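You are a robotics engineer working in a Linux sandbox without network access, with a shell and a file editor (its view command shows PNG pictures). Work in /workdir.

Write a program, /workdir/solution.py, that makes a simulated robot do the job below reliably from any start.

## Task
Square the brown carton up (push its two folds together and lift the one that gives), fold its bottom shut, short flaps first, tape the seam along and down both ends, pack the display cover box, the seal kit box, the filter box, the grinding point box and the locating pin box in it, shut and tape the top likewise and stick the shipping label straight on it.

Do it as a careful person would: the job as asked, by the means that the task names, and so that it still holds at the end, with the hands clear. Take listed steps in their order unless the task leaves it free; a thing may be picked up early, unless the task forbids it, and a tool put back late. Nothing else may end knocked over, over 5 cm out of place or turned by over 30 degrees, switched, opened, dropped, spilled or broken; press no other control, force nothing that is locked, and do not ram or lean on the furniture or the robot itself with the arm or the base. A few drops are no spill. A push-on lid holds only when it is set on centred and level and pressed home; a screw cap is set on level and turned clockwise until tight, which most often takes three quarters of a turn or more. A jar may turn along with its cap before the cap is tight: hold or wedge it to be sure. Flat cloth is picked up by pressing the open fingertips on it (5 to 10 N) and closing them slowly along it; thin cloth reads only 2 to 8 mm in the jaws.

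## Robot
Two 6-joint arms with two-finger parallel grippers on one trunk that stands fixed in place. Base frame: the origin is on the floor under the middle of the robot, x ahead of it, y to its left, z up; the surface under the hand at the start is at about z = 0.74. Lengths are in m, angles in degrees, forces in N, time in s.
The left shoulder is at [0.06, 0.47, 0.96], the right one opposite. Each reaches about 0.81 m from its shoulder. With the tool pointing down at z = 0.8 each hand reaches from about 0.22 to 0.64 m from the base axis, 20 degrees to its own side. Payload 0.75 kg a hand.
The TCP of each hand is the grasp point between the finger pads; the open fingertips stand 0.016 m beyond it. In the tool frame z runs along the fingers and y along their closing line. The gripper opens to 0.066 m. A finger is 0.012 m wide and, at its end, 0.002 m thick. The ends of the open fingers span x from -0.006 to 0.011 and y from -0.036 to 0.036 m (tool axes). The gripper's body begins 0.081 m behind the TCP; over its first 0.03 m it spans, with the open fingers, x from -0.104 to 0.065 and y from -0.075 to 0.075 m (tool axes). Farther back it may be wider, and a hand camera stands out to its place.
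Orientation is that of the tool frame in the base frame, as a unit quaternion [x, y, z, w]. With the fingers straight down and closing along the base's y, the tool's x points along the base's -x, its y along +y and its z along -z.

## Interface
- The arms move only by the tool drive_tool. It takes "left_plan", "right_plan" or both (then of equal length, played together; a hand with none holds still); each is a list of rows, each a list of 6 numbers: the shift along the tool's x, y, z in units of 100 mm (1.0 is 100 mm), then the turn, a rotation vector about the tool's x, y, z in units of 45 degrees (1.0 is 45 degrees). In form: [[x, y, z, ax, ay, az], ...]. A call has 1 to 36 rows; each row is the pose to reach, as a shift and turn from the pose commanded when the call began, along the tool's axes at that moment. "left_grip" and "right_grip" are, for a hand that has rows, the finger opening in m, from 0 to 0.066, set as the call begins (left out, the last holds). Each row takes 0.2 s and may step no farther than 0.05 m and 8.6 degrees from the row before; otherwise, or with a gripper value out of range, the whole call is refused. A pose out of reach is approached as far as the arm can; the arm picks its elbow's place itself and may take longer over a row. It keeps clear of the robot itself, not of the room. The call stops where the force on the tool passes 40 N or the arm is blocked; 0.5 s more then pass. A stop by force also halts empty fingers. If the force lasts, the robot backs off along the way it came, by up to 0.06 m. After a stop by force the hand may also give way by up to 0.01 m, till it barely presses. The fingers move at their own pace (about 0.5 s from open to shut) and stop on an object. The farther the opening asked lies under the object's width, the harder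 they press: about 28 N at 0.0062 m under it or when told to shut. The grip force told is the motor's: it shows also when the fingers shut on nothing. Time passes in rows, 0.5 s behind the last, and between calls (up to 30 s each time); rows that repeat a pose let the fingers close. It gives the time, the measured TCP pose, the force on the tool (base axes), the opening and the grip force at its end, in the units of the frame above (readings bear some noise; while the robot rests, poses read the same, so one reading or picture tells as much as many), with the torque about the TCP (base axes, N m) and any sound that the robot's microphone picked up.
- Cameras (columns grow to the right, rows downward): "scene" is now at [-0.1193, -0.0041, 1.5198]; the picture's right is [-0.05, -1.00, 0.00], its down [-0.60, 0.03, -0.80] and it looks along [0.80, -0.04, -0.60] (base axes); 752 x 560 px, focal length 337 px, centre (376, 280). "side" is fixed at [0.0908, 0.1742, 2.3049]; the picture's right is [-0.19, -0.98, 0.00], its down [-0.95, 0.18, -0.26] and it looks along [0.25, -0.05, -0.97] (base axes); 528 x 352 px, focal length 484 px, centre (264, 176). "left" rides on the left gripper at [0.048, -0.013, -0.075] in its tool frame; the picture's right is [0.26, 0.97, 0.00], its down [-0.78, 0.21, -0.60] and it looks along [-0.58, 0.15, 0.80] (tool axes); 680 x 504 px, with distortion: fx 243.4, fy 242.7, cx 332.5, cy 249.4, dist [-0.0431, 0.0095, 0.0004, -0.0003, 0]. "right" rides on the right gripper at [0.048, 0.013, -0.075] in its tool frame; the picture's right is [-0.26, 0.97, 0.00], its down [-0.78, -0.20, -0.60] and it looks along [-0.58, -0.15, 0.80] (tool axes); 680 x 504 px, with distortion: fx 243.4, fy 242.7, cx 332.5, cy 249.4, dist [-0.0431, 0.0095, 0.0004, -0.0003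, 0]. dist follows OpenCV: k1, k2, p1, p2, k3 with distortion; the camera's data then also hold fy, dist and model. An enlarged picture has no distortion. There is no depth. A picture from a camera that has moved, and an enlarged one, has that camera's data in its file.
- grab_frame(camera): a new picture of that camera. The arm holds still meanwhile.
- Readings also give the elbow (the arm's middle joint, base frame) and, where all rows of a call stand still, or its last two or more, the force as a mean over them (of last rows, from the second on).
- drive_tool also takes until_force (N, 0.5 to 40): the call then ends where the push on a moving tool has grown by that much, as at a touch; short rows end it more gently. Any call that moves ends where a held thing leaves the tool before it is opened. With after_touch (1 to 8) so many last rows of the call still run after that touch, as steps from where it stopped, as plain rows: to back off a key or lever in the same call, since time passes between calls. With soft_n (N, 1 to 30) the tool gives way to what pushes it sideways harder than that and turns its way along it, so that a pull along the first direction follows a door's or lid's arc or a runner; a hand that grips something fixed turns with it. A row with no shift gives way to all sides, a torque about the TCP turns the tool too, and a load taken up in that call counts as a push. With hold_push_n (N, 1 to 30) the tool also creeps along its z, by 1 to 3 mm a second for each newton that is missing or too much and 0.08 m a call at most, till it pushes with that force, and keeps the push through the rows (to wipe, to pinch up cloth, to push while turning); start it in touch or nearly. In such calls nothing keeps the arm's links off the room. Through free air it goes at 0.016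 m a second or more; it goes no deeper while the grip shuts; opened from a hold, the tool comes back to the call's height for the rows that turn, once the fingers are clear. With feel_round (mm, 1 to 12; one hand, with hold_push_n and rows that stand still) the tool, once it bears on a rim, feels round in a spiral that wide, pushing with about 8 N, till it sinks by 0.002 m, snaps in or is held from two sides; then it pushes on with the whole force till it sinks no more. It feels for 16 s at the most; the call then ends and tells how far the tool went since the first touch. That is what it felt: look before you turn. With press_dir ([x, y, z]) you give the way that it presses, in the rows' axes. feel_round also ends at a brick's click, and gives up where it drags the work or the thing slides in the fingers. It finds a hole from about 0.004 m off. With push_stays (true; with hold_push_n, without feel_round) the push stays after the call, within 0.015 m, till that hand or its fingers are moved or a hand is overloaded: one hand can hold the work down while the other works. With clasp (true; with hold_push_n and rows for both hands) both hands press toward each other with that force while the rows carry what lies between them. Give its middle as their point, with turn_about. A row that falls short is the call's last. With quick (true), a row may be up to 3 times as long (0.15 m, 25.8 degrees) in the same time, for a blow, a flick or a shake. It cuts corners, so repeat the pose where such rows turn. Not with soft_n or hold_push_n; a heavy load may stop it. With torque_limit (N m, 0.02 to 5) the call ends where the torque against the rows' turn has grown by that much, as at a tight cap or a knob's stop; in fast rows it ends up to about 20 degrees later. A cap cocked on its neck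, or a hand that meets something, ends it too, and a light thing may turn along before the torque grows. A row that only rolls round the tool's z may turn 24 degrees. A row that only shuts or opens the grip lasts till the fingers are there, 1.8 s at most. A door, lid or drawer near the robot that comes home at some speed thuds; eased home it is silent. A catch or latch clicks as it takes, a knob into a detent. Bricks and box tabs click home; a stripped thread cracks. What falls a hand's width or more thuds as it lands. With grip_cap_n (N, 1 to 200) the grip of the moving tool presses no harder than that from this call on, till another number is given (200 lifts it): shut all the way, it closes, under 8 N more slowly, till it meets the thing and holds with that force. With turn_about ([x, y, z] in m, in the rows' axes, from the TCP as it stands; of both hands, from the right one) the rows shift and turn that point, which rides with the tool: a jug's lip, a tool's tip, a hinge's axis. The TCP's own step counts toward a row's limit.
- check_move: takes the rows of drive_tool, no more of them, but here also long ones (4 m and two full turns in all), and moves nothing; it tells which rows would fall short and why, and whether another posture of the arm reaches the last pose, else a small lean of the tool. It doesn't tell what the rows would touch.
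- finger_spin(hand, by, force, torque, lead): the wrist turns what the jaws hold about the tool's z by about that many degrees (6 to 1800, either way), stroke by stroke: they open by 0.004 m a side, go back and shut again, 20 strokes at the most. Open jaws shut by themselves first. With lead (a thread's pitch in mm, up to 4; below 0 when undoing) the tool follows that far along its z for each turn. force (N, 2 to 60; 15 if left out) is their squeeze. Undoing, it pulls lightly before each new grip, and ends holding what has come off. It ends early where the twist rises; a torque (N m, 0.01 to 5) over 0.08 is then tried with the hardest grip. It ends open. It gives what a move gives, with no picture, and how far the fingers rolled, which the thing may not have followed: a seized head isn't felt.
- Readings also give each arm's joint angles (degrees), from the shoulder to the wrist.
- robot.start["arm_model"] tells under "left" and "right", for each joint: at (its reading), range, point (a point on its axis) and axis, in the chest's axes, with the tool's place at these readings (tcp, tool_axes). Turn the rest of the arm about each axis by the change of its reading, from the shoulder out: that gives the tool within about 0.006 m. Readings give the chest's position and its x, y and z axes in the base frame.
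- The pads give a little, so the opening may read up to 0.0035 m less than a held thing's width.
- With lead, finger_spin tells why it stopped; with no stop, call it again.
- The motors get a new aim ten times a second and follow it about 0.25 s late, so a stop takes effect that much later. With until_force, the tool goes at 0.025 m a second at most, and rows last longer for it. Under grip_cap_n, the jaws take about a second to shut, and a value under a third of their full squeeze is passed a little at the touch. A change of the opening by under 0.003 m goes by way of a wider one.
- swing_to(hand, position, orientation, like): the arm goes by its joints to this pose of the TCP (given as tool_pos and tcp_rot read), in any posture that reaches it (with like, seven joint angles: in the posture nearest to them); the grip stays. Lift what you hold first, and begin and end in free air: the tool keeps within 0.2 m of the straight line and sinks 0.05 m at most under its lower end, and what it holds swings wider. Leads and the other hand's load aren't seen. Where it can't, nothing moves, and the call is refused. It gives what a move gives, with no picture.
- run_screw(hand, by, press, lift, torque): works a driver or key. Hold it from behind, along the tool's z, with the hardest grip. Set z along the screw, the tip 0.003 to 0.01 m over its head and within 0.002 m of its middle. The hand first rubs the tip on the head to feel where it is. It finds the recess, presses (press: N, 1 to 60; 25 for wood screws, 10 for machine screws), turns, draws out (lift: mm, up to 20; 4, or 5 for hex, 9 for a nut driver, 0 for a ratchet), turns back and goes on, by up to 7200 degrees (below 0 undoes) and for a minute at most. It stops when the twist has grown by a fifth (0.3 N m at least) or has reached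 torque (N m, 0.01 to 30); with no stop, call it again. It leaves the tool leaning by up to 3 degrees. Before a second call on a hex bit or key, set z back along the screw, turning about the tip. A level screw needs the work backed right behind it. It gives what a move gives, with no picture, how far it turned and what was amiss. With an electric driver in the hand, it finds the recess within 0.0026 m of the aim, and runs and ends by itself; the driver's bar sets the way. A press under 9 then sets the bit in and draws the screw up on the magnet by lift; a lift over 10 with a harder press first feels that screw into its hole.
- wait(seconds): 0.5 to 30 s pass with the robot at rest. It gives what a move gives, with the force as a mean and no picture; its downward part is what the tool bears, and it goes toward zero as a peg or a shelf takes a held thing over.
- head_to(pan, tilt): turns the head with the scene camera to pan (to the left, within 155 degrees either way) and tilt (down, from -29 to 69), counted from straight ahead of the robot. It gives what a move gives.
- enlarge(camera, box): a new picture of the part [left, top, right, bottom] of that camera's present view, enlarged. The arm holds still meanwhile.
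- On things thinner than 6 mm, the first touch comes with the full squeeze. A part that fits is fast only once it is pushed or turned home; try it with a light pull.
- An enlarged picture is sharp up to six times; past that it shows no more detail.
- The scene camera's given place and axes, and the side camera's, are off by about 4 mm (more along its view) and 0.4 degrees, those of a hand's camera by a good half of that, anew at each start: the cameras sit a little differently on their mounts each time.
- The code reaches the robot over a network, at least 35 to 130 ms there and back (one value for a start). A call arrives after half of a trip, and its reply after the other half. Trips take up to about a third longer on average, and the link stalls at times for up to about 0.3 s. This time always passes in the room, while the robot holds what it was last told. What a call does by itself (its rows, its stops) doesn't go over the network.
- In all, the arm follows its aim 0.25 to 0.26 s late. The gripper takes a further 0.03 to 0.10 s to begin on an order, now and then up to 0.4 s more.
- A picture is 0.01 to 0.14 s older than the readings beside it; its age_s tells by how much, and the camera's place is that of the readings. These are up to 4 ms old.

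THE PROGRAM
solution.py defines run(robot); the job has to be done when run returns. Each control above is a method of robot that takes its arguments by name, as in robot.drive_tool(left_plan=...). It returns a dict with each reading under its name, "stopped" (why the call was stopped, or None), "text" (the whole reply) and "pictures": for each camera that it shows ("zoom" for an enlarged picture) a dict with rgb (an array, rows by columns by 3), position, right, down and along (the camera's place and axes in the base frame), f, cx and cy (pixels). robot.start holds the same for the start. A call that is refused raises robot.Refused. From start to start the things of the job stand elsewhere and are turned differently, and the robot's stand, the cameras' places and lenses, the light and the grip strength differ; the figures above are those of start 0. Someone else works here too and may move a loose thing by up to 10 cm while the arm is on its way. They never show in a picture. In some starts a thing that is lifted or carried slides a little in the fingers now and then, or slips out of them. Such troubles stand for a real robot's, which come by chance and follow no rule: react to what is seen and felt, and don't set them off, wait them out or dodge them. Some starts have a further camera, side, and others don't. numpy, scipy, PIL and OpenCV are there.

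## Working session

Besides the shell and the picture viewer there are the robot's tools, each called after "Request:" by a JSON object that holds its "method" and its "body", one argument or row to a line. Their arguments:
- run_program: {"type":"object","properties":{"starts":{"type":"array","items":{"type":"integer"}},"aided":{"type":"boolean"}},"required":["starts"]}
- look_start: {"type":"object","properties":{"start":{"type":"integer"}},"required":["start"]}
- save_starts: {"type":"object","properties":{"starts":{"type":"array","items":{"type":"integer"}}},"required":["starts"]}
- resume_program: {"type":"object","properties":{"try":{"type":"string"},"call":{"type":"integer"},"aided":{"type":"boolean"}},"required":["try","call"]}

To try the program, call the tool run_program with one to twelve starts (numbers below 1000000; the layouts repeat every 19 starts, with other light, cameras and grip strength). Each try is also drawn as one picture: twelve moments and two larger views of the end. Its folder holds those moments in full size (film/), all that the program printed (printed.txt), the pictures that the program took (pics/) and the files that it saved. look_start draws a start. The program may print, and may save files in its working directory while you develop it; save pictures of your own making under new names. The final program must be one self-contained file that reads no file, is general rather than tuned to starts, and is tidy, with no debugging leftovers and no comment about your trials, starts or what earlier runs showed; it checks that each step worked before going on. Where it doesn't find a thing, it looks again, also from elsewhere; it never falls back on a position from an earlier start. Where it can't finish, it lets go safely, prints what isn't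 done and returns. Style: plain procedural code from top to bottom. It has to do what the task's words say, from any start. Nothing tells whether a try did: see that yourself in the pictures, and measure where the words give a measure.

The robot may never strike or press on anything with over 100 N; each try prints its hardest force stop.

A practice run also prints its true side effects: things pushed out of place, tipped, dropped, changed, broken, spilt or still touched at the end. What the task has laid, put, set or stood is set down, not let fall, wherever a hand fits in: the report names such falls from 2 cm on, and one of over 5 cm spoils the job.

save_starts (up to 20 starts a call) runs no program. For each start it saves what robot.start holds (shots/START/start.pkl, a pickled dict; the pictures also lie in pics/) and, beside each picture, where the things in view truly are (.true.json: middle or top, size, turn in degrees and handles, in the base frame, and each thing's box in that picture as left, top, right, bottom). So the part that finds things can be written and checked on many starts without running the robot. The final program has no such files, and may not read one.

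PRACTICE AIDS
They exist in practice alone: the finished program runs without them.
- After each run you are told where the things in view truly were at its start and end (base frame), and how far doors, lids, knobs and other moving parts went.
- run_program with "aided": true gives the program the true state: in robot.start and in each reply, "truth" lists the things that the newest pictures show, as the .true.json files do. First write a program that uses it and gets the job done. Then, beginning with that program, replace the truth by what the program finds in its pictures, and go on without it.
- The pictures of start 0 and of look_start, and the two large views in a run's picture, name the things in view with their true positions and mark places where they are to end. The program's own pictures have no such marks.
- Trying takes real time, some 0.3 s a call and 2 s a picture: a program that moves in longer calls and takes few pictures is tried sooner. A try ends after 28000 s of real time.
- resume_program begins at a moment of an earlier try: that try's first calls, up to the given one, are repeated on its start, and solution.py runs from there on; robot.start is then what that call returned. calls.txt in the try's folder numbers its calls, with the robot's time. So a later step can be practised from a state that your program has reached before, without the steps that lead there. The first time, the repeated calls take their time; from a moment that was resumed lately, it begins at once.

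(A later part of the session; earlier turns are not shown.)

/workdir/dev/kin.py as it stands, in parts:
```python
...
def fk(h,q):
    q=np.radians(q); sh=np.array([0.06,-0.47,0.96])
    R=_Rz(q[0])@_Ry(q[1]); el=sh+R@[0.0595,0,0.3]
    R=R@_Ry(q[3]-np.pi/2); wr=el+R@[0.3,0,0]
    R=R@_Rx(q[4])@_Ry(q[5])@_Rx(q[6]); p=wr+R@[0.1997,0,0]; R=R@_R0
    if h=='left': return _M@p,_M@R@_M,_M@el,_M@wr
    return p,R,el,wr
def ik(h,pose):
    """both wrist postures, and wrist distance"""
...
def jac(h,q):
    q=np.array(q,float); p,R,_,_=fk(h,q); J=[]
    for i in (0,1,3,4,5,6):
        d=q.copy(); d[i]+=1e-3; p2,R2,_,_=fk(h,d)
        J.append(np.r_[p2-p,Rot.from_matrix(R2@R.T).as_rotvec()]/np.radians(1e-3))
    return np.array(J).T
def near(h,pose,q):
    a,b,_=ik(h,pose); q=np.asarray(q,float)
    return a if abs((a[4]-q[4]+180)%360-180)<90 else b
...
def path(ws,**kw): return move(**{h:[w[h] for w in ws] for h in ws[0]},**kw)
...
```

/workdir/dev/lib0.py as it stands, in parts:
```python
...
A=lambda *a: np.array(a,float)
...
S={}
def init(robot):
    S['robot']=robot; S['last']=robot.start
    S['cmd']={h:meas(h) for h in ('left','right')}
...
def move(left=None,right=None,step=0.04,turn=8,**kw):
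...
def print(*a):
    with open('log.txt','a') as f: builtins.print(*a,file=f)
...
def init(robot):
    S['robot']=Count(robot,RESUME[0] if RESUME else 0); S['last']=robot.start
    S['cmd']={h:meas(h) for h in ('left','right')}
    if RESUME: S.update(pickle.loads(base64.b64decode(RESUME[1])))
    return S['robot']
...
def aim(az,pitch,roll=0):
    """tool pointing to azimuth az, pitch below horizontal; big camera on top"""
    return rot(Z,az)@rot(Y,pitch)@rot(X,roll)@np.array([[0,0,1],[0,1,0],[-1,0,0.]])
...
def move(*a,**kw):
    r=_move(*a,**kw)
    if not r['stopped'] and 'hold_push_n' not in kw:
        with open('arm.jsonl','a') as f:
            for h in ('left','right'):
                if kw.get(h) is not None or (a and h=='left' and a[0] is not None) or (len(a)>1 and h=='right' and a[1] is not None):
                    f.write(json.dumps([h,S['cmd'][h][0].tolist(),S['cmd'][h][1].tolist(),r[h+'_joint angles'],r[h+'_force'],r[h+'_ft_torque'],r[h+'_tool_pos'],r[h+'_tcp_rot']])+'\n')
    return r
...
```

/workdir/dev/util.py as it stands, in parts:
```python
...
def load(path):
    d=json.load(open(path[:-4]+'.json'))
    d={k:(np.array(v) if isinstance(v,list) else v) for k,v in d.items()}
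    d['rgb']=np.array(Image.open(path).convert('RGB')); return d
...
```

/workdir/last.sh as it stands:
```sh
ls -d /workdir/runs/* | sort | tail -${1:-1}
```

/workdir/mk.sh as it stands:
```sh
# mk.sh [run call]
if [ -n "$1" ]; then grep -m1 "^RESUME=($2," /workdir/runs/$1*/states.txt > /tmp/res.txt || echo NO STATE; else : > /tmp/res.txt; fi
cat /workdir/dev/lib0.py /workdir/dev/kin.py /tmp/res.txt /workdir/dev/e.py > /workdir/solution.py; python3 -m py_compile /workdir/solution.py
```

View /tmp/a.png

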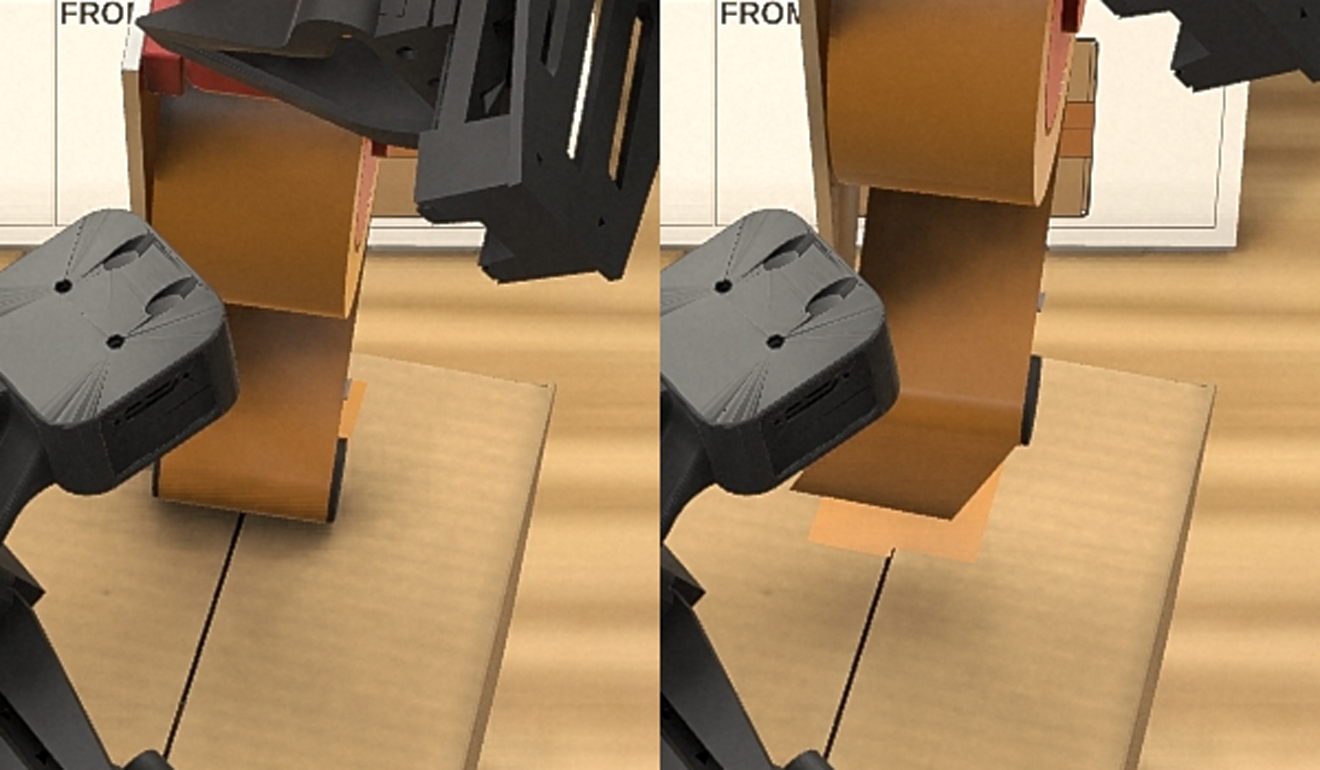

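View /workdir/runs/032_start2/film/11_153s.png

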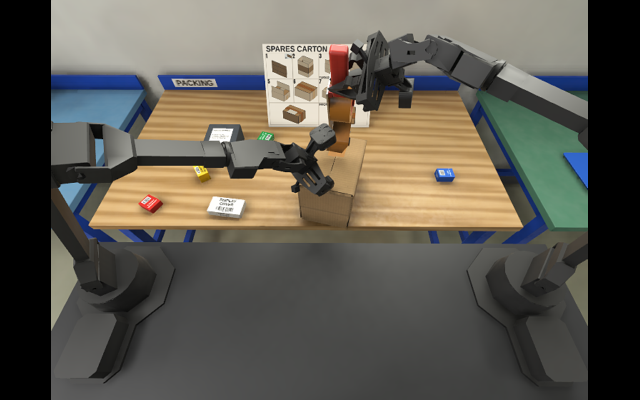

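```bash
cd /workdir && cat dev/fitk2.py; wc -l runs/*/arm.jsonl | tail -20; cat > dev/fit3.py <<'E'
import json,glob,numpy as np
exec(open('dev/lib0.py').read().split('import builtins')[0]); exec(open('dev/kin.py').read())
rows=[]
for f in sorted(glob.glob('runs/*/arm.jsonl')):
    prev={}
    for ln in open(f):
        h,p,R,q,F,T,mp,mr=json.loads(ln); pose=(np.array(p),np.array(R)); q=np.array(q)
        qc=near(h,pose,q); d=np.delete((q-qc+180)%360-180,2)
        J=jac(h,q); tau=J.T@np.r_[F,T]
        mv=np.delete(q-prev[h],2) if h in prev else np.zeros(6); prev[h]=q
        rows.append((f[5:8],h,q,d,tau,mv,ik(h,pose)[2]))
for r in rows:
    if r[0]>='028': print(r[0],r[1][0],np.delete(r[2],2).round(0),'dq',r[3].round(1),'tau',r[4].round(1),'mv',np.sign(r[5].round(0)).astype(int),round(r[6],2))
E
python3 dev/fit3.py | cut -c1-200 | head -90
```

```text
import sys,json
exec(open('dev/lib0.py').read().replace('def print(','def print_(')); exec(open('dev/kin.py').read())
for run in sys.argv[1:]:
  for l in open(run+'/arm.jsonl'):
    h,c,C,q,F,T,p,r=json.loads(l); c=np.array(c);C=np.array(C)
    qm=near(h,(np.array(p),Rot.from_quat(r).as_matrix()),q)
    qc=near(h,(c,C),q); J=jac(h,qm); tau=-J.T@np.r_[F,T]
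    dq=np.delete(qc-qm,2)
    print(h[0],'dq',dq.round(2),'tau',tau.round(2),'K',(tau/np.radians(dq+1e-9)).round(0))
   180 runs/013_start9/arm.jsonl
    30 runs/015_start9/arm.jsonl
    32 runs/016_start2/arm.jsonl
    42 runs/017_start2/arm.jsonl
    64 runs/018_start2/arm.jsonl
    46 runs/019_start2/arm.jsonl
    40 runs/020_start2/arm.jsonl
    43 runs/021_start2/arm.jsonl
    12 runs/022_start2/arm.jsonl
     4 runs/023_start2/arm.jsonl
     8 runs/024_start2/arm.jsonl
    19 runs/025_start2/arm.jsonl
    14 runs/026_start2/arm.jsonl
    16 runs/027_start2/arm.jsonl
    25 runs/028_start2/arm.jsonl
    19 runs/029_start2/arm.jsonl
    29 runs/030_start2/arm.jsonl
     6 runs/031_start2/arm.jsonl
     5 runs/032_start2/arm.jsonl
   646 total
028 l [ 11.  23. 118. 100.  81. -50.] dq [ 0.2  1.6  0.1 -0.3 -0.2 -0.5] tau [-1.   1.1 -0.6  0.5 -1.  -0.1] mv [0 0 0 0 0 0] 0.36
028 r [ 11.  22. 118. 100.  81. -50.] dq [ 0.2  1.5  0.1 -0.2 -0.2 -0.5] tau [-0.6  1.2 -0.5  0.4 -1.  -0. ] mv [0 0 0 0 0 0] 0.36
028 l [ 21.  16. 100.  50.  62.  -7.] dq [-0.3  1.3  1.2  0.4  0.1 -0.8] tau [ 0.1  1.4  1.2 -0.5  0.1 -0.1] mv [ 1 -1 -1 -1 -1  1] 0.44
028 r [ 25.   9. 110.  53.  51.  -0.] dq [-0.2  1.5  1.2  0.7 -0.  -0.6] tau [ 0.   1.6  0.8 -0.3 -0.2 -0. ] mv [ 1 -1 -1 -1 -1  1] 0.4
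028 l [44. 34. 73.  7. 68. 37.] dq [ 0.3 -0.   0.9  0.7 -0.7 -0.2] tau [ 1.1 -0.5  1.   0.4  0.9 -0. ] mv [ 1  1 -1 -1  1  1] 0.52
028 r [46. 33. 74.  7. 66. 48.] dq [ 0.5 -0.2  0.6  1.1 -1.  -0.4] tau [ 0.9 -2.1 -0.9  0.4  0.2  0. ] mv [ 1  1 -1 -1  1  1] 0.52
028 l [42. 30. 53.  6. 94. 38.] dq [ 0.3  1.9  0.8  0.  -0.1 -0.1] tau [ 0.1  1.4  0.5 -0.  -0.3 -0.1] mv [-1 -1 -1 -1  1  1] 0.57
028 r [44. 29. 56.  6. 92. 49.] dq [ 0.2  1.9  1.2  0.3 -0.3 -0.3] tau [-0.2  1.2  0.4 -0.1 -0.3 -0.1] mv [-1 -1 -1 -1  1  1] 0.56
028 l [38.  3. 90.  0. 89. 37.] dq [ 0.3  1.7 -0.4  0.1  0.4  0.2] tau [ 0.1  0.1 -1.5  0.1 -1.1  0.1] mv [-1 -1  1 -1 -1 -1] 0.47
028 r [ 58.  34.  47.   7.  87. 152.] dq [-0.1  0.4  1.1 -0.1 -0.  -0.3] tau [ 0.4  1.2  2.4  0.   1.9 -0.1] mv [ 1  1 -1  1 -1  1] 0.58
028 r [ 58.  34.  46.   7.  88. 152.] dq [-0.2  1.3  0.5 -0.1  0.5 -0.4] tau [-0.3  1.1  1.9 -0.2  1.4 -0.1] mv [ 0  0 -1  0  0  0] 0.58
028 r [ 58.  34.  61.   7.  75. 150.] dq [-0.1  1.6  0.8 -0.2 -0.3 -0.1] tau [-0.4 -0.4 -2.5  0.  -2.   0. ] mv [ 0  0  1  0 -1 -1] 0.55
028 r [ 58.  33.  60.   7.  75. 150.] dq [-0.2  2.   1.1 -0.1  0.  -0.1] tau [ 0.   2.   1.1 -0.1  0.  -0. ] mv [ 0 -1 -1  0  1  0] 0.55
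028 r [ 58.  33.  60.   7.  76. 151.] dq [-0.2  2.   1.  -0.1  0.2 -0. ] tau [-0.1 -0.4 -0.1  0.   0.1 -0. ] mv [0 0 0 0 0 0] 0.55
028 r [ 43.  36.  51.  12. 106.  45.] dq [ 0.3  0.3  1.7 -0.1 -0.6  0.5] tau [ 0.4  1.   2.5 -0.1  1.8  0.1] mv [-1  1 -1  1  1 -1] 0.57
028 r [ 43.  36.  51.  12. 106.  45.] dq [ 0.3  0.4  1.2 -0.1 -0.3  0.4] tau [ 0.2  0.8  2.5 -0.2  2.   0. ] mv [0 0 0 0 0 0] 0.57
028 r [ 43.  42.  29.  14. 122.  48.] dq [ 0.3  0.6  0.6 -0.2  0.   0. ] tau [ 1.   0.8  2.   0.1  2.  -0. ] mv [ 0  1 -1  1  1  1] 0.6
028 l [ 39.   9. 105.  48.  43.  15.] dq [-0.3  0.1  0.3 -0.6  0.3  0.5] tau [-0.  -0.8 -0.7  0.2 -0.   0. ] mv [ 1  1  1  1 -1 -1] 0.41
028 r [ 24.   8. 107.  50.  60.  -5.] dq [ 0.2  0.2  0.3 -0.5  0.1 -0. ] tau [-0.1 -1.  -1.1  0.3 -0.1  0. ] mv [-1 -1  1  1 -1 -1] 0.41
028 l [47. 25. 91. 47. 35. 21.] dq [-0.9 -0.2  0.6 -0.3  0.2  0.5] tau [-0.1 -3.4 -0.4  0.1  0.8  0. ] mv [ 1  1 -1 -1 -1  1] 0.47
028 r [ 35.  19. 100.  54.  48.  -2.] dq [-1.5 -0.4 -0.1 -0.1  0.   0.1] tau [-1.6 -4.6 -2.7  0.6 -0.   0. ] mv [ 1  1 -1  1 -1  1] 0.43
028 l [47. 26. 91. 48. 35. 20.] dq [-0.8 -0.2  0.3 -0.1  0.2  0.4] tau [-0.9 -3.6 -1.7  0.3 -0.   0.1] mv [ 0  0  0  1 -1 -1] 0.47
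028 r [ 35.  19. 101.  55.  47.  -3.] dq [-1.5 -0.7 -0.2  0.3  0.1  0.1] tau [-1.9 -5.5 -3.4  0.8  0.   0.1] mv [ 0  0  0  1  0 -1] 0.43
028 l [45. 17. 93. 42. 43. 25.] dq [ 0.1  1.5  0.4  0.1 -0.1 -0.5] tau [-0.7  0.7 -1.3  0.2 -1.2 -0. ] mv [-1 -1  1 -1  1  1] 0.46
028 r [ 32.  12. 101.  49.  57.   4.] dq [ 0.4  1.5  0.8 -0.  -0.1 -0.3] tau [ 0.   0.8 -0.1  0.  -0.4 -0. ] mv [-1 -1  0 -1  1  1] 0.43
029 l [45. 14. 84. 35. 52. 36.] dq [ 0.1  1.4  1.5 -0.  -0.3 -0.3] tau [-0.3  1.5  1.  -0.3  0.  -0.1] mv [0 0 0 0 0 0] 0.49
029 r [ 21.   2. 100.  46.  72.   4.] dq [ 0.2  1.3  1.2 -0.1 -0.2 -0.3] tau [ 0.2  1.1  0.8 -0.2 -0.1 -0. ] mv [0 0 0 0 0 0] 0.44
029 l [ 71.  18.  86. -24.  42.  39.] dq [-0.1  0.4  0.1  0.5  0.3 -0.2] tau [-0.  -0.8 -0.3 -0.1  0.  -0.1] mv [ 1  1  1 -1 -1  1] 0.48
029 r [ 25.  14. 103.   0.  63.  25.] dq [-0.4  0.2  0.2  0.4  0.2 -0.7] tau [ 0.1 -0.8 -1.   0.  -0.3 -0. ] mv [ 1  1  1 -1 -1  1] 0.42
029 l [ 71.  18.  86. -25.  42.  39.] dq [-0.2  1.   0.4  0.3  0.3 -0.4] tau [ 0.1 -0.1 -0.6 -0.  -0.3  0. ] mv [ 0  0  0 -1  0  0] 0.48
029 r [ 25.  14. 103.  -0.  63.  26.] dq [-0.3  0.6  0.3  0.3  0.1 -0.3] tau [-0.2 -0.9 -0.8 -0.1 -0.1 -0. ] mv [0 0 0 0 0 1] 0.42
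029 l [ 71.  22.  92. -32.  33.  47.] dq [ 0.1 -1.2 -1.  -0.7 -0.1 -1.1] tau [ 1.  -9.5 -6.1 -1.  -1.1 -0.4] mv [ 0  1  1 -1 -1  1] 0.46
029 r [ 25.  21. 108.   0.  52.  15.] dq [0.2 0.3 0.1 0.  0.5 0.5] tau [ 0.  -1.  -0.7  0.1 -0.   0.1] mv [ 0  1  1  0 -1 -1] 0.4
029 r [ 25.  21. 108.  -0.  51.  14.] dq [ 0.4  0.8  0.3 -0.2  0.   0.4] tau [-0.  -0.3 -0.6  0.1 -0.2  0.1] mv [ 0  0  0  0 -1 -1] 0.4
029 r [ 25.  30. 110.  -0.  41.  15.] dq [ 0.   0.1  0.4 -0.1  0.2  0. ] tau [-0.1 -1.  -0.6 -0.1 -0.  -0. ] mv [ 0  1  1  0 -1  0] 0.4
029 r [ 25.  30. 110.  -0.  41.  15.] dq [ 0.   0.4  0.7 -0.1  0.3  0.2] tau [-0.1  0.2  1.6 -0.1  1.  -0.1] mv [0 0 0 0 0 0] 0.4
029 r [ 25.  30. 110.   0.  40.  14.] dq [-0.1  0.7  0.9  0.1  0.  -0.1] tau [-0.1  0.5  1.1  0.   0.6  0.1] mv [0 0 0 0 0 0] 0.4
029 r [ 25.  30. 110.  -0.  40.  15.] dq [-0.1  0.8  0.8 -0.2  0.   0.3] tau [-0.6  1.   2.1 -0.1  1.   0.1] mv [0 0 0 0 0 0] 0.4
029 r [23. 24. 84.  0. 74. 13.] dq [ 0.2  0.5  1.7  0.1 -0.2  0.1] tau [ 0.2  2.2  3.6 -0.   1.7 -0. ] mv [-1 -1 -1  0  1 -1] 0.49
029 r [24. 17. 81.  0. 85. 14.] dq [-0.4  2.2  1.6  0.1 -0.1 -0.4] tau [-0.2  3.3  2.2 -0.2  0.1 -0.1] mv [ 1 -1 -1  0  1  1] 0.5
029 r [ 24.  17.  64.   0. 101. 114.] dq [-0.3  1.2  1.3  0.3 -0.1 -0.6] tau [ 0.   2.8  3.1  0.3  0.9 -0.1] mv [ 0  0 -1  0  1  1] 0.55
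029 r [17. 25. 64. 47. 75. 94.] dq [ 0.4  0.9  0.5 -1.3  0.7  0.5] tau [ 0.2  0.9  0.5 -0.1  0.1  0.2] mv [-1  1  0  1 -1 -1] 0.54
029 r [ 32.  47.  28.  39.  76. 116.] dq [-0.1  1.3  1.1 -0.3  0.5 -0.1] tau [ 1.8  3.9  4.  -0.4  3.3  0.1] mv [ 1  1 -1 -1  1  1] 0.6
029 r [ 32.  47.  24.  39.  76. 117.] dq [-0.2  2.   0.3 -0.7  0.7  0.5] tau [-0.8  1.7  0.7 -0.4 -0.3  0.1] mv [ 0  0 -1  0  0  1] 0.6
030 l [38.  2. 90.  0. 88. 37.] dq [ 0.3  1.6 -0.4  0.2  0.3  0. ] tau [-0.1 -0.3 -1.9  0.1 -1.2  0.1] mv [0 0 0 0 0 0] 0.47
030 r [ 58.  35.  44.   7.  90. 152.] dq [-0.2  0.6  0.6  0.   0.2 -0.4] tau [ 0.3  0.4  1.2  0.   1.2 -0.1] mv [0 0 0 0 0 0] 0.58
030 r [ 58.  34.  60.   7.  75. 150.] dq [-0.2  2.   0.1 -0.   0.4 -0.1] tau [-0.2  0.2 -2.2 -0.  -2.1  0.1] mv [ 0 -1  1  0 -1 -1] 0.55
030 r [ 58.  32.  60.   7.  75. 150.] dq [-0.3  2.1  0.9 -0.   0.3 -0.1] tau [-0.2  1.2  0.5 -0.1 -0.1 -0. ] mv [ 0 -1  0  0  0  0] 0.55
030 r [ 58.  32.  60.   7.  75. 151.] dq [-0.3  2.   0.8  0.1  0.4  0.1] tau [-0.4  0.1 -0.1 -0.1 -0.1 -0. ] mv [0 0 0 0 0 0] 0.55
030 r [42. 30. 63. 15. 96. 57.] dq [ 0.2  0.6  0.7 -0.2 -0.2  0.5] tau [ 0.1  0.6  1.9 -0.2  1.2  0.1] mv [-1 -1  1  1  1 -1] 0.55
030 r [42. 30. 63. 15. 96. 57.] dq [ 0.2  0.7  0.6 -0.1  0.2  0.1] tau [ 0.1  0.8  1.8 -0.2  1.2 -0. ] mv [0 0 0 0 0 0] 0.55
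030 r [ 42.  32.  48.  16. 110.  60.] dq [ 0.2  0.3  1.3 -0.3 -0.3 -0.3] tau [ 0.5  0.6  2.1 -0.1  1.8 -0. ] mv [ 0  1 -1  1  1  1] 0.58
030 l [33. 24. 83. 47. 63.  3.] dq [ 0.3  0.7 -0.  -0.5  0.4  0.3] tau [-0.2 -1.  -0.8  0.2 -0.1  0.1] mv [-1  1 -1  1 -1 -1] 0.49
030 r [ 29.  -0. 118.  51.  44.   8.] dq [ 0.3  0.3 -0.  -0.8  0.3  0.5] tau [ 0.2 -1.2 -1.4  0.4 -0.1  0. ] mv [-1 -1  1  1 -1 -1] 0.36
030 l [41. 35. 74. 48. 55.  9.] dq [-1.5  0.   0.2 -0.1  0.4  0.3] tau [-1.2 -3.3 -1.2  0.2  0.4  0. ] mv [ 1  1 -1  0 -1  1] 0.52
030 r [ 38.  15. 106.  55.  34.  10.] dq [-1.2 -0.5 -0.1 -0.5  0.3  0.5] tau [-1.8 -3.8 -2.1  0.2 -0.3  0. ] mv [ 1  1 -1  1 -1  1] 0.41
030 l [40. 32. 73. 45. 60. 12.] dq [-0.3  2.   0.8 -0.1 -0.  -0.2] tau [-0.6  1.3  0.4 -0.3 -0.3 -0. ] mv [-1 -1 -1 -1  1  1] 0.52
030 l [61. 14. 98. -8. 30. 12.] dq [-0.3  1.5  0.5  0.2  0.3 -0.1] tau [-0.6  0.7 -1.4 -0.1 -0.9  0.1] mv [ 1 -1  1 -1 -1 -1] 0.44
030 l [61. 13. 98. -8. 30. 12.] dq [-0.4  1.6  0.9  0.3  0.5 -0.2] tau [-0.4  1.4  0.6 -0.1  0.2 -0. ] mv [ 0 -1  0  0  0  0] 0.44
030 l [ 63.  18.  98. -12.  27.  16.] dq [-0.6 -1.   0.1  0.  -0.2 -1.2] tau [-0.7 -6.8 -3.  -0.5 -0.3 -0.3] mv [ 1  1  0 -1 -1  1] 0.44
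030 r [ 26.  -0. 110.  45.  52.  15.] dq [ 0.   1.5  0.8 -0.1 -0.1 -0.4] tau [-0.   1.2  0.5 -0.1 -0.3 -0. ] mv [-1 -1  1 -1  1  1] 0.4
030 r [ 24.  24. 103.   0.  54.  13.] dq [-0.1  0.2  1.   0.4  0.2 -0.4] tau [ 0.2 -0.1  1.7  0.1  1.2 -0. ] mv [-1  1 -1 -1  1 -1] 0.43
030 r [ 24.  24. 102.  -0.  54.  14.] dq [-0.2  0.5  0.9 -0.1  0.1 -0. ] tau [ 0.  -0.   1.4  0.   0.9 -0. ] mv [ 0  0 -1 -1  0  1] 0.43
030 r [ 24.  33. 104.  -0.  44.  14.] dq [-0.1  0.3  0.3 -0.1 -0.3  0.2] tau [ 0.  -1.2 -1.  -0.1 -0.2 -0. ] mv [ 0  1  1  0 -1  0] 0.42
030 r [ 24.  33. 104.  -0.  44.  14.] dq [-0.2  0.7  0.6 -0.2 -0.3  0.4] tau [-0.  -0.   0.7 -0.   0.4 -0. ] mv [0 0 0 0 0 0] 0.42
030 r [ 24.  33. 104.   0.  44.  14.] dq [-0.3  1.   0.7  0.1 -0.1  0.1] tau [ 0.1  0.7  0.8 -0.   0.3  0. ] mv [0 0 0 0 0 0] 0.42
030 r [ 24.  33. 104.   0.  44.  14.] dq [-0.2  1.   0.7 -0.1 -0.2  0.1] tau [-0.1  0.1  0.2  0.1  0.2  0.1] mv [0 0 0 0 0 0] 0.42
030 r [23. 27. 90.  0. 66. 13.] dq [ 0.3  2.1  1.4  0.  -0.2  0.3] tau [ 0.2  3.5  1.9  0.1 -0.1  0.1] mv [ 0 -1 -1  0  1  0] 0.47
030 r [24. 17. 86.  0. 81. 14.] dq [-0.3  2.3  1.3  0.   0.1 -0.3] tau [-0.5  3.1  1.8 -0.4 -0.1 -0.1] mv [ 1 -1 -1  0  1  1] 0.48
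030 r [ 24.  16.  76.   0.  91. 124.] dq [-0.3  2.   1.3  0.4 -0.3 -0.6] tau [-0.5  3.2  2.1 -0.  -0.2 -0.1] mv [ 0 -1 -1  0  1  1] 0.52
030 r [ 11.  31.  59.  45.  73. 110.] dq [ 0.3  0.6  1.8 -1.4  0.1  0.4] tau [ 1.9  2.6  3.7 -0.7  2.3  0.1] mv [-1  1 -1  1 -1 -1] 0.56
030 r [ 26.  49.  26.  37.  74. 131.] dq [-0.1  1.6  0.5 -0.3  0.9  0.1] tau [ 1.8  3.6  3.7 -0.2  3.1  0. ] mv [ 1  1 -1 -1  1  1] 0.6
030 r [ 26.  49.  26.  37.  73. 131.] dq [-0.1  2.5  1.7 -0.5  0.3 -0. ] tau [-1.1  2.4  0.3 -0.4 -1.6  0.1] mv [ 0  0 -1  0 -1  0] 0.6
031 r [ 25.  40.  45.  48.  64. 123.] dq [ 0.1  3.1  0.2 -1.4  0.7  0.7] tau [-2.   2.7 -0.8 -0.3 -2.6  0.1] mv [0 0 0 0 0 0] 0.58
031 r [ 25.  40.  46.  49.  64. 122.] dq [ 0.2  3.   0.6 -1.   0.3  0.3] tau [-2.2  3.3 -0.3 -0.5 -2.4  0.1] mv [ 0 -1  1  1 -1 -1] 0.58
031 r [ 26.  32.  58.  49.  59. 120.] dq [-0.9  2.9  0.6 -0.5  0.  -0.6] tau [-2.5  2.9 -0.9 -0.5 -2.5 -0.2] mv [ 1 -1  1  0 -1 -1] 0.56
031 r [ 26.  32.  47.  46.  66. 128.] dq [-0.5  1.   1.9 -0.3 -0.1 -0.4] tau [ 1.1  3.   3.6 -0.7  2.4  0. ] mv [ 0  0 -1 -1  1  1] 0.58
031 r [ 41.  11.  80.  32.  40. 124.] dq [-0.3  2.6  0.5  0.3  0.7  0.1] tau [-1.3  2.7 -0.5  0.1 -1.1  0.2] mv [ 1 -1  1 -1 -1 -1] 0.5
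031 r [ 48.   6.  86.  25.  36. 131.] dq [-0.2  2.5  0.4  0.4  0.8 -0.2] tau [-0.6  3.2  0.1  0.1 -0.6  0.2] mv [ 1 -1  1 -1 -1  1] 0.48
032 r [ 40.  10.  80.  32.  40. 123.] dq [ 0.2  0.8  1.8 -0.2  0.2  0.5] tau [ 1.2  2.3  4.  -0.2  2.   0.2] mv [0 0 0 0 0 0] 0.51
032 r [ 40.  10.  82.  35.  37. 119.] dq [ 0.2  0.8  0.4 -0.1  0.4  0.2] tau [-0.1 -0.2 -0.6  0.1 -0.2  0.1] mv [ 0  0  1  1 -1 -1] 0.5
032 r [ 40.  10.  84.  38.  35. 116.] dq [ 0.2  0.6 -0.3  0.3 -0.1 -0.1] tau [-0.1 -3.2 -3.8  0.4 -1.3 -0. ] mv [ 0  0  1  1 -1 -1] 0.49
032 r [ 47.   4.  92.  30.  29. 125.] dq [-0.6  0.8 -0.1  0.3 -0.3 -1.4] tau [-1.  -1.9 -3.3 -0.2 -1.6 -0.4] mv [ 1 -1  1 -1 -1  1] 0.46
032 r [ 48.   4.  82.  22.  40. 135.] dq [-0.2  0.8  1.8  0.4  0.2 -0.2] tau [ 0.1  3.3  4.5 -0.3  2.   0.1] mv [ 0  0 -1 -1  1  1] 0.5
```

```bash
cd /workdir && cat > dev/e.py <<'E'
def run(robot):
    robot=init(robot)
    rng=np.random.default_rng(int(abs(robot.start['left_tool_pos'][0])*1e4))
    move(left=(A(0.35,0.4,1.05),D),right=(A(0.35,-0.4,1.05),D))
    out=[]
    for it in range(45):
        W={}
        for h in H:
            s=1 if h=='left' else -1
            while True:
                p=A(rng.uniform(0.25,0.6),s*rng.uniform(0.13,0.5),rng.uniform(0.92,1.12))
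                az=np.degrees(np.arctan2(p[1]-s*0.47,p[0]-0.06))+rng.uniform(-50,50)
                R=aim(az,rng.uniform(20,100),rng.uniform(-60,60)); q,_,d=ik(h,(p,R))
                if 0.33<d<0.585 and q[5]>20 and abs(q[4])<100 and abs(q[6])<140: break
            sg=rng.choice([-1,1],7)*rng.uniform(2,4,7); sg[2]=0
            W[h]=(q,sg)
        q0={h:near(h,S['cmd'][h],S['last'][h+'_joint angles']) for h in H}
        ws=[{h:fk(h,q0[h]+(W[h][0]-W[h][1]-q0[h])*k)[:2] for h in H} for k in np.linspace(0,1,7)[1:]]
        ws+=[{h:fk(h,W[h][0]-W[h][1]*k)[:2] for h in H} for k in (1,1,0.66,0.33,0)]
        r=path(ws)
        if r['stopped']: continue
        for h in H: out.append([h,W[h][0].tolist(),W[h][1].tolist(),r[h+'_joint angles'],r[h+'_force'],r[h+'_ft_torque'],r[h+'_tool_pos'],r[h+'_tcp_rot']])
    json.dump(out,open('cal.json','w'))
E
./mk.sh
```

```text
(no output)
```

Request:
{"method": "run_program", "body": {
  "starts": [2,9]
}}

```text
start 2: the program ran to its end; ended at 209 s after 46 calls; force stops 0; side effects: none; picture: runs/033_start2/film.png
truly, at the start (base frame, m): brown carton middle [0.465, 0.125, 0.742], turned -90.0 degrees; display cover box middle [0.344, 0.31, 0.752], turned -98.0 degrees; brown carton inside top [0.42, 0.125, 0.818], turned -90.0 degrees; seal kit box middle [0.67, 0.221, 0.752], turned -18.0 degrees; filter box middle [0.489, 0.428, 0.758], turned -147.0 degrees; grinding point box middle [0.357, 0.568, 0.751], turned 152.0 degrees; locating pin box middle [0.484, -0.443, 0.754], turned -180.0 degrees; shipping label middle [0.6, 0.37, 0.815], turned -90.0 degrees; brown carton back bottom flap middle [0.376, -0.025, 0.751], turned to 0.0 degrees (shut 90.0, open 0.0); brown carton back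 wall middle [0.465, -0.025, 0.751], turned to 178.0 degrees (shut 90.0, open 0.0); brown carton front bottom flap middle [0.376, 0.125, 0.742], turned to 0.0 degrees (shut 90.0, open 0.0); brown carton left bottom flap middle [0.38, 0.16, 0.748], turned to 0.0 degrees (shut 90.0, open 0.0); brown carton left wall middle [0.465, 0.16, 0.748], turned to 2.0 degrees (shut 90.0, open 0.0); brown carton back top flap middle [0.554, -0.025, 0.751], turned to 0.0 degrees (shut 90.0, open 0.0); label feeder middle [0.626, 0.37, 0.777], turned -90.0 degrees; brown carton front top flap middle [0.554, 0.125, 0.742], turned to 0.0 degrees (shut 90.0, open 0.0)
truly, at the end (base frame, m): brown carton middle [0.465, 0.125, 0.742], turned -90.0 degrees; display cover box middle [0.344, 0.31, 0.752], turned -98.0 degrees; brown carton inside top [0.42, 0.125, 0.818], turned -90.0 degrees; seal kit box middle [0.67, 0.221, 0.752], turned -18.0 degrees; filter box middle [0.489, 0.428, 0.758], turned -147.0 degrees; grinding point box middle [0.357, 0.568, 0.751], turned 152.0 degrees; locating pin box middle [0.484, -0.443, 0.754], turned -180.0 degrees; shipping label middle [0.6, 0.37, 0.815], turned -90.0 degrees; brown carton left bottom flap middle [0.38, 0.16, 0.748], turned to 0.0 degrees (shut 90.0, open 0.0); brown carton left wall middle [0.465, 0.16, 0.748], turned to 2.0 degrees (shut 90.0, open 0.0); red tape gun middle [0.489, -0.276, 0.769], turned 10.0 degrees; brown carton front bottom flap middle [0.376, 0.125, 0.742], turned to 0.0 degrees (shut 90.0, open 0.0); brown carton left top flap middle [0.55, 0.16, 0.748], turned to 0.0 degrees (shut 90.0, open 0.0); brown carton front top flap middle [0.554, 0.125, 0.742], turned to 0.0 degrees (shut 90.0, open 0.0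); label feeder middle [0.626, 0.37, 0.777], turned -90.0 degrees; brown carton back bottom flap middle [0.376, -0.025, 0.751], turned to 0.0 degrees (shut 90.0, open 0.0)
truly, parts that move: brown carton back bottom flap turns from 90 (shut) to 0 (open) degrees: 0 at the start, 0 to 0 on the way, 0 at the end; brown carton back wall turns from 90 (shut) to 0 (open) degrees: 178 at the start, 178 to 178 on the way, 178 at the end; brown carton front bottom flap turns from 90 (shut) to 0 (open) degrees: 0 at the start, 0 to 0 on the way, 0 at the end; brown carton left bottom flap turns from 90 (shut) to 0 (open) degrees: 0 at the start, 0 to 0 on the way, 0 at the end; brown carton left wall turns from 90 (shut) to 0 (open) degrees: 2 at the start, 2 to 2 on the way, 2 at the end; brown carton back top flap turns from 90 (shut) to 0 (open) degrees: 0 at the start, 0 to 0 on the way, 0 at the end; brown carton front top flap turns from 90 (shut) to 0 (open) degrees: 0 at the start, 0 to 0 on the way, 0 at the end; brown carton left top flap turns from 90 (shut) to 0 (open) degrees: 0 at the start, 0 to 0 on the way, 0 at the end

start 9: the program ran to its end; ended at 203 s after 46 calls; force stops 0; side effects: none; picture: runs/033_start9/film.png
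truly, at the start (base frame, m): brown carton middle [0.365, 0.125, 0.742], turned -90.0 degrees; display cover box middle [0.272, 0.505, 0.752], turned -140.0 degrees; brown carton inside top [0.32, 0.125, 0.818], turned -90.0 degrees; seal kit box middle [0.482, 0.479, 0.752], turned 111.0 degrees; filter box middle [0.377, 0.296, 0.758], turned -62.0 degrees; grinding point box middle [0.383, 0.47, 0.751], turned 166.0 degrees; locating pin box middle [0.348, -0.465, 0.754], turned 28.0 degrees; shipping label middle [0.5, 0.37, 0.815], turned -90.0 degrees; brown carton back bottom flap middle [0.276, -0.025, 0.751], turned to 0.0 degrees (shut 90.0, open 0.0); brown carton back wall middle [0.365, -0.025, 0.751], turned to 178.0 degrees (shut 90.0, open 0.0); brown carton front bottom flap middle [0.276, 0.125, 0.742], turned to 0.0 degrees (shut 90.0, open 0.0); label feeder middle [0.526, 0.37, 0.777], turned -90.0 degrees; brown carton left bottom flap middle [0.28, 0.16, 0.748], turned to 0.0 degrees (shut 90.0, open 0.0); brown carton back top flap middle [0.454, -0.025, 0.751], turned to 0.0 degrees (shut 90.0, open 0.0); brown carton left wall middle [0.365, 0.16, 0.748], turned to 2.0 degrees (shut 90.0, open 0.0); brown carton front top flap middle [0.454, 0.125, 0.742], turned to 0.0 degrees (shut 90.0, open 0.0)
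truly, at the end (base frame, m): brown carton middle [0.365, 0.125, 0.742], turned -90.0 degrees; display cover box middle [0.272, 0.505, 0.752], turned -140.0 degrees; brown carton inside top [0.32, 0.125, 0.818], turned -90.0 degrees; seal kit box middle [0.482, 0.479, 0.752], turned 111.0 degrees; filter box middle [0.377, 0.296, 0.758], turned -62.0 degrees; grinding point box middle [0.383, 0.47, 0.751], turned 166.0 degrees; locating pin box middle [0.348, -0.465, 0.754], turned 28.0 degrees; shipping label middle [0.5, 0.37, 0.815], turned -90.0 degrees; red tape gun middle [0.389, -0.276, 0.769], turned 10.0 degrees; brown carton right top flap middle [0.45, -0.06, 0.744], turned to -0.0 degrees (shut 90.0, open 0.0); brown carton back top flap middle [0.454, -0.025, 0.751], turned to 0.0 degrees (shut 90.0, open 0.0); brown carton right wall middle [0.365, -0.06, 0.744], turned to 2.0 degrees (shut 90.0, open 0.0); leaflet middle [0.749, 0.01, 0.873], turned -90.0 degrees; brown carton back wall middle [0.365, -0.025, 0.751], turned to 178.0 degrees (shut 90.0, open 0.0); label feeder middle [0.526, 0.37, 0.777], turned -90.0 degrees; brown carton right bottom flap middle [0.28, -0.06, 0.744], turned to -0.0 degrees (shut 90.0, open 0.0)
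truly, parts that move: brown carton back bottom flap turns from 90 (shut) to 0 (open) degrees: 0 at the start, 0 to 0 on the way, 0 at the end; brown carton back wall turns from 90 (shut) to 0 (open) degrees: 178 at the start, 178 to 178 on the way, 178 at the end; brown carton front bottom flap turns from 90 (shut) to 0 (open) degrees: 0 at the start, 0 to 0 on the way, 0 at the end; brown carton left bottom flap turns from 90 (shut) to 0 (open) degrees: 0 at the start, 0 to 0 on the way, 0 at the end; brown carton back top flap turns from 90 (shut) to 0 (open) degrees: 0 at the start, 0 to 0 on the way, 0 at the end; brown carton left wall turns from 90 (shut) to 0 (open) degrees: 2 at the start, 2 to 2 on the way, 2 at the end; brown carton front top flap turns from 90 (shut) to 0 (open) degrees: 0 at the start, 0 to 0 on the way, 0 at the end; brown carton left top flap turns from 90 (shut) to 0 (open) degrees: 0 at the start, 0 to 0 on the way, 0 at the end
```

```bash
cd /workdir && cat > dev/fit4.py <<'E'
import json,glob,numpy as np
exec(open('dev/lib0.py').read().split('import builtins')[0]); exec(open('dev/kin.py').read())
for f in sorted(glob.glob('runs/*/cal.json')):
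  for hand in H:
    rows=[r for r in json.load(open(f)) if r[0]==hand]
    Q=np.array([r[1] for r in rows]); Sg=np.sign([r[2] for r in rows])
    M=np.array([near(hand,(np.array(r[6]),Rot.from_quat(r[7]).as_matrix()),r[3]) for r in rows]); dq=(M-Q+180)%360-180
    print(f,hand,len(rows),'reading-vs-ik',np.abs(M-np.array([r[3] for r in rows])).mean(0).round(2))
    G=np.array([jac(hand,q)[2] for q in Q])
    for k,j in enumerate((0,1,3,4,5,6)):
        Xm=np.c_[np.ones(len(Q)),G[:,k],Sg[:,j],Sg[:,j]*np.abs(G[:,k])]
        c=np.linalg.lstsq(Xm,dq[:,j],rcond=None)[0]; X2=Xm[:,:3]; c2=np.linalg.lstsq(X2,dq[:,j],rcond=None)[0]
        print('  q',j+1,c.round(2),'res',(dq[:,j]-Xm@c).std().round(2),'|',c2.round(2),(dq[:,j]-X2@c2).std().round(2),'raw',dq[:,j].std().round(2))
E
python3 dev/fit4.py
```

```text
runs/033_start2/cal.json left 45 reading-vs-ik [0.04 0.04 0.   0.06 0.07 0.09 0.09]
  q 1 [-0.05  0.   -0.31  0.  ] res 0.18 | [-0.05  0.   -0.31] 0.18 raw 0.36
  q 2 [-0.69 -2.45 -0.   -1.34] res 0.16 | [-0.83 -2.78 -0.56] 0.2 raw 0.63
  q 4 [-0.56 -1.68 -0.49  0.22] res 0.25 | [-0.58 -1.74 -0.41] 0.25 raw 0.5
  q 5 [ 0.02 -1.01 -0.02 -4.  ] res 0.37 | [-0.05  0.03 -0.23] 0.4 raw 0.46
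  q 6 [ 0.15 -0.82 -0.17 -0.68] res 0.21 | [ 0.15 -0.71 -0.2 ] 0.22 raw 0.28
  q 7 [-0.01  0.   -0.3   0.  ] res 0.29 | [-0.01  0.   -0.3 ] 0.29 raw 0.42
runs/033_start2/cal.json right 45 reading-vs-ik [0.04 0.04 0.   0.06 0.06 0.07 0.07]
  q 1 [-0.5   0.   -0.19  0.  ] res 0.3 | [-0.5   0.   -0.19] 0.3 raw 0.36
  q 2 [-1.21 -2.99  0.27 -2.09] res 0.24 | [-0.75 -1.98 -0.64] 0.28 raw 0.73
  q 4 [ 0.25 -1.2  -0.45  0.17] res 0.24 | [ 0.26 -1.17 -0.39] 0.24 raw 0.46
  q 5 [ 1.25  2.62 -0.11 -1.5 ] res 0.4 | [ 1.25  2.45 -0.17] 0.4 raw 0.45
  q 6 [-0.31  0.7  -0.13 -0.37] res 0.37 | [-0.32  0.65 -0.14] 0.37 raw 0.4
  q 7 [-0.61  0.   -0.24  0.  ] res 0.47 | [-0.61  0.   -0.24] 0.47 raw 0.53
runs/033_start9/cal.json left 45 reading-vs-ik [0.03 0.03 0.   0.04 0.08 0.07 0.08]
  q 1 [-0.03  0.   -0.34  0.  ] res 0.25 | [-0.03  0.   -0.34] 0.25 raw 0.42
  q 2 [-0.8  -2.85 -0.03 -1.36] res 0.22 | [-0.88 -3.05 -0.62] 0.25 raw 0.71
  q 4 [ 0.02  0.12 -0.45 -0.27] res 0.34 | [ 0.01  0.08 -0.55] 0.34 raw 0.65
  q 5 [ 0.    0.18 -0.15 -0.32] res 0.32 | [ 0.    0.18 -0.17] 0.32 raw 0.37
  q 6 [ 0.17 -2.24 -0.12 -1.37] res 0.28 | [ 0.18 -1.86 -0.19] 0.28 raw 0.35
  q 7 [ 0.07  0.   -0.34  0.  ] res 0.34 | [ 0.07  0.   -0.34] 0.34 raw 0.48
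runs/033_start9/cal.json right 45 reading-vs-ik [0.03 0.04 0.   0.05 0.08 0.06 0.09]
  q 1 [-0.49  0.   -0.26  0.  ] res 0.48 | [-0.49  0.   -0.26] 0.48 raw 0.55
  q 2 [-1.4  -3.4   0.36 -2.2 ] res 0.32 | [-1.45 -3.48 -0.57] 0.38 raw 0.74
  q 4 [-0.18 -2.19  0.02 -1.46] res 0.31 | [-0.05 -1.84 -0.49] 0.32 raw 0.6
  q 5 [ 1.18  5.03 -0.25  3.3 ] res 0.62 | [ 1.21  5.24 -0.12] 0.63 raw 0.7
  q 6 [-0.22 -1.2  -0.16  1.58] res 0.44 | [-0.23 -1.36 -0.1 ] 0.44 raw 0.46
  q 7 [-0.83  0.   -0.32  0.  ] res 0.68 | [-0.83  0.   -0.32] 0.68 raw 0.75
```

```bash
cd /workdir && sed -i "s/    move(left=(A(0.35,0.4,1.05),D),right=(A(0.35,-0.4,1.05),D))/    sw('left',(A(0.35,0.4,1.05),D)); rep('sw','left'); sw('right',(A(0.35,-0.4,1.05),D)); rep('sw','right')/; s/range(45)/range(70)/" dev/e.py && rm runs/033*/cal.json && ./mk.sh
```

```text
(no output)
```

Request:
{"method": "run_program", "body": {
  "starts": [13],
  "aided": true
}}

```text
start 13: the program ran to its end; ended at 318 s after 72 calls; force stops 0; side effects: none; picture: runs/034_start13/film.png
truly, at the start (base frame, m): brown carton middle [0.465, 0.125, 0.742], turned -90.0 degrees; display cover box middle [0.365, 0.35, 0.752], turned -90.0 degrees; brown carton inside top [0.42, 0.125, 0.818], turned -90.0 degrees; seal kit box middle [0.448, 0.422, 0.752], turned 3.0 degrees; filter box middle [0.468, 0.499, 0.758], turned 61.0 degrees; grinding point box middle [0.48, 0.349, 0.751], turned 47.0 degrees; locating pin box middle [0.341, -0.442, 0.754], turned 92.0 degrees; shipping label middle [0.6, 0.37, 0.815], turned -90.0 degrees; brown carton back bottom flap middle [0.376, -0.025, 0.751], turned to 0.0 degrees (shut 90.0, open 0.0); label feeder middle [0.626, 0.37, 0.777], turned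 -90.0 degrees; brown carton back wall middle [0.465, -0.025, 0.751], turned to 178.0 degrees (shut 90.0, open 0.0); brown carton front bottom flap middle [0.376, 0.125, 0.742], turned to 0.0 degrees (shut 90.0, open 0.0); brown carton left bottom flap middle [0.38, 0.16, 0.748], turned to 0.0 degrees (shut 90.0, open 0.0); brown carton left wall middle [0.465, 0.16, 0.748], turned to 2.0 degrees (shut 90.0, open 0.0); brown carton left top flap middle [0.55, 0.16, 0.748], turned to 0.0 degrees (shut 90.0, open 0.0); brown carton back top flap middle [0.554, -0.025, 0.751], turned to 0.0 degrees (shut 90.0, open 0.0)
truly, at the end (base frame, m): brown carton middle [0.465, 0.125, 0.742], turned -90.0 degrees; display cover box middle [0.365, 0.35, 0.752], turned -90.0 degrees; brown carton inside top [0.42, 0.125, 0.818], turned -90.0 degrees; seal kit box middle [0.448, 0.422, 0.752], turned 3.0 degrees; filter box middle [0.468, 0.499, 0.758], turned 61.0 degrees; grinding point box middle [0.48, 0.349, 0.751], turned 47.0 degrees; locating pin box middle [0.341, -0.442, 0.754], turned 92.0 degrees; shipping label middle [0.6, 0.37, 0.815], turned -90.0 degrees; red tape gun middle [0.489, -0.276, 0.769], turned 10.0 degrees; brown carton back top flap middle [0.554, -0.025, 0.751], turned to 0.0 degrees (shut 90.0, open 0.0); brown carton back wall middle [0.465, -0.025, 0.751], turned to 178.0 degrees (shut 90.0, open 0.0); brown carton left wall middle [0.465, 0.16, 0.748], turned to 2.0 degrees (shut 90.0, open 0.0); brown carton left bottom flap middle [0.38, 0.16, 0.748], turned to 0.0 degrees (shut 90.0, open 0.0); brown carton back bottom flap middle [0.376, -0.025, 0.751], turned to 0.0 degrees (shut 90.0, open 0.0); brown carton left top flap middle [0.55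, 0.16, 0.748], turned to 0.0 degrees (shut 90.0, open 0.0); brown carton front bottom flap middle [0.376, 0.125, 0.742], turned to 0.0 degrees (shut 90.0, open 0.0)
truly, parts that move: brown carton back bottom flap turns from 90 (shut) to 0 (open) degrees: 0 at the start, 0 to 0 on the way, 0 at the end; brown carton back wall turns from 90 (shut) to 0 (open) degrees: 178 at the start, 178 to 178 on the way, 178 at the end; brown carton front bottom flap turns from 90 (shut) to 0 (open) degrees: 0 at the start, 0 to 0 on the way, 0 at the end; brown carton left bottom flap turns from 90 (shut) to 0 (open) degrees: 0 at the start, 0 to 0 on the way, 0 at the end; brown carton left wall turns from 90 (shut) to 0 (open) degrees: 2 at the start, 2 to 2 on the way, 2 at the end; brown carton left top flap turns from 90 (shut) to 0 (open) degrees: 0 at the start, 0 to 0 on the way, 0 at the end; brown carton back top flap turns from 90 (shut) to 0 (open) degrees: 0 at the start, 0 to 0 on the way, 0 at the end; brown carton front top flap turns from 90 (shut) to 0 (open) degrees: 0 at the start, 0 to 0 on the way, 0 at the end
```

```bash
cd /workdir && python3 dev/fit4.py; cat $(./last.sh)/log.txt
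```

```text
runs/034_start13/cal.json left 70 reading-vs-ik [0.04 0.03 0.   0.05 0.06 0.07 0.09]
  q 1 [ 0.01  0.   -0.22  0.  ] res 0.14 | [ 0.01  0.   -0.22] 0.14 raw 0.26
  q 2 [-0.22 -2.51 -0.04 -1.41] res 0.18 | [-0.22 -2.53 -0.64] 0.22 raw 0.72
  q 4 [ 0.25 -0.92 -0.32 -0.25] res 0.23 | [ 0.25 -0.94 -0.41] 0.23 raw 0.47
  q 5 [-0.06 -2.27 -0.14 -0.87] res 0.21 | [-0.06 -2.31 -0.18] 0.21 raw 0.31
  q 6 [ 0.05 -1.57 -0.19  0.4 ] res 0.18 | [ 0.05 -1.52 -0.17] 0.18 raw 0.26
  q 7 [ 0.09  0.   -0.31  0.  ] res 0.26 | [ 0.09  0.   -0.31] 0.26 raw 0.4
runs/034_start13/cal.json right 70 reading-vs-ik [0.03 0.04 0.   0.06 0.07 0.08 0.09]
  q 1 [ 0.01  0.   -0.29  0.  ] res 0.17 | [ 0.01  0.   -0.29] 0.17 raw 0.33
  q 2 [-0.39 -2.82  0.13 -1.71] res 0.16 | [-0.38 -2.78 -0.59] 0.21 raw 0.65
  q 4 [ 0.73  0.26 -0.27 -0.47] res 0.22 | [ 0.74  0.27 -0.44] 0.23 raw 0.49
  q 5 [ 0.01 -3.06 -0.21  0.48] res 0.19 | [ 0.02 -3.02 -0.19] 0.19 raw 0.32
  q 6 [ 0.   -1.88 -0.08 -1.37] res 0.22 | [-0.   -2.1  -0.15] 0.22 raw 0.29
  q 7 [ 0.04  0.   -0.29  0.  ] res 0.28 | [ 0.04  0.   -0.29] 0.28 raw 0.4
sw l t 1.1 pos [0.3523 0.4004 1.0435] err [ 2.3  0.4 -6.5] rot [ 0.3  1.  -0.3] F [5.3, -0.8, 1.4] w 0.0659 0.0 q [ 13. -10. 105.  -0.  87.  13.]
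sw r t 3.1 pos [ 0.3504 -0.3977  1.0441] err [ 0.4  2.3 -5.9] rot [-0.5  1.1  0.1] F [4.6, 2.1, 1.9] w 0.0659 0.0 q [ 14. -10. 105.  -0.  87.  14.]
```

```bash
cd /workdir; for d in runs/028* runs/029* runs/030* runs/031* runs/032* runs/033* runs/034*; do echo $d $(stat -c '%w' $d | cut -c12-19) $(stat -c '%y' $d/solution.py $d/states.txt $d/film.png 2>/dev/null | cut -c12-19); done; nproc
```

```text
runs/028_start2 12:56:52 12:56:52 12:59:22 00:00:00
runs/029_start2 13:06:34 13:06:34 13:09:55 00:00:00
runs/030_start2 13:12:07 13:12:07 13:14:02 00:00:00
runs/031_start2 13:15:06 13:15:06 13:17:17 00:00:00
runs/032_start2 13:19:38 13:19:38 13:20:37 00:00:00
runs/033_start2 13:24:42 13:24:42 13:27:11 00:00:00
runs/033_start9 13:24:42 13:24:42 13:27:07 00:00:00
runs/034_start13 13:28:44 13:28:44 13:34:56 00:00:00
2
```

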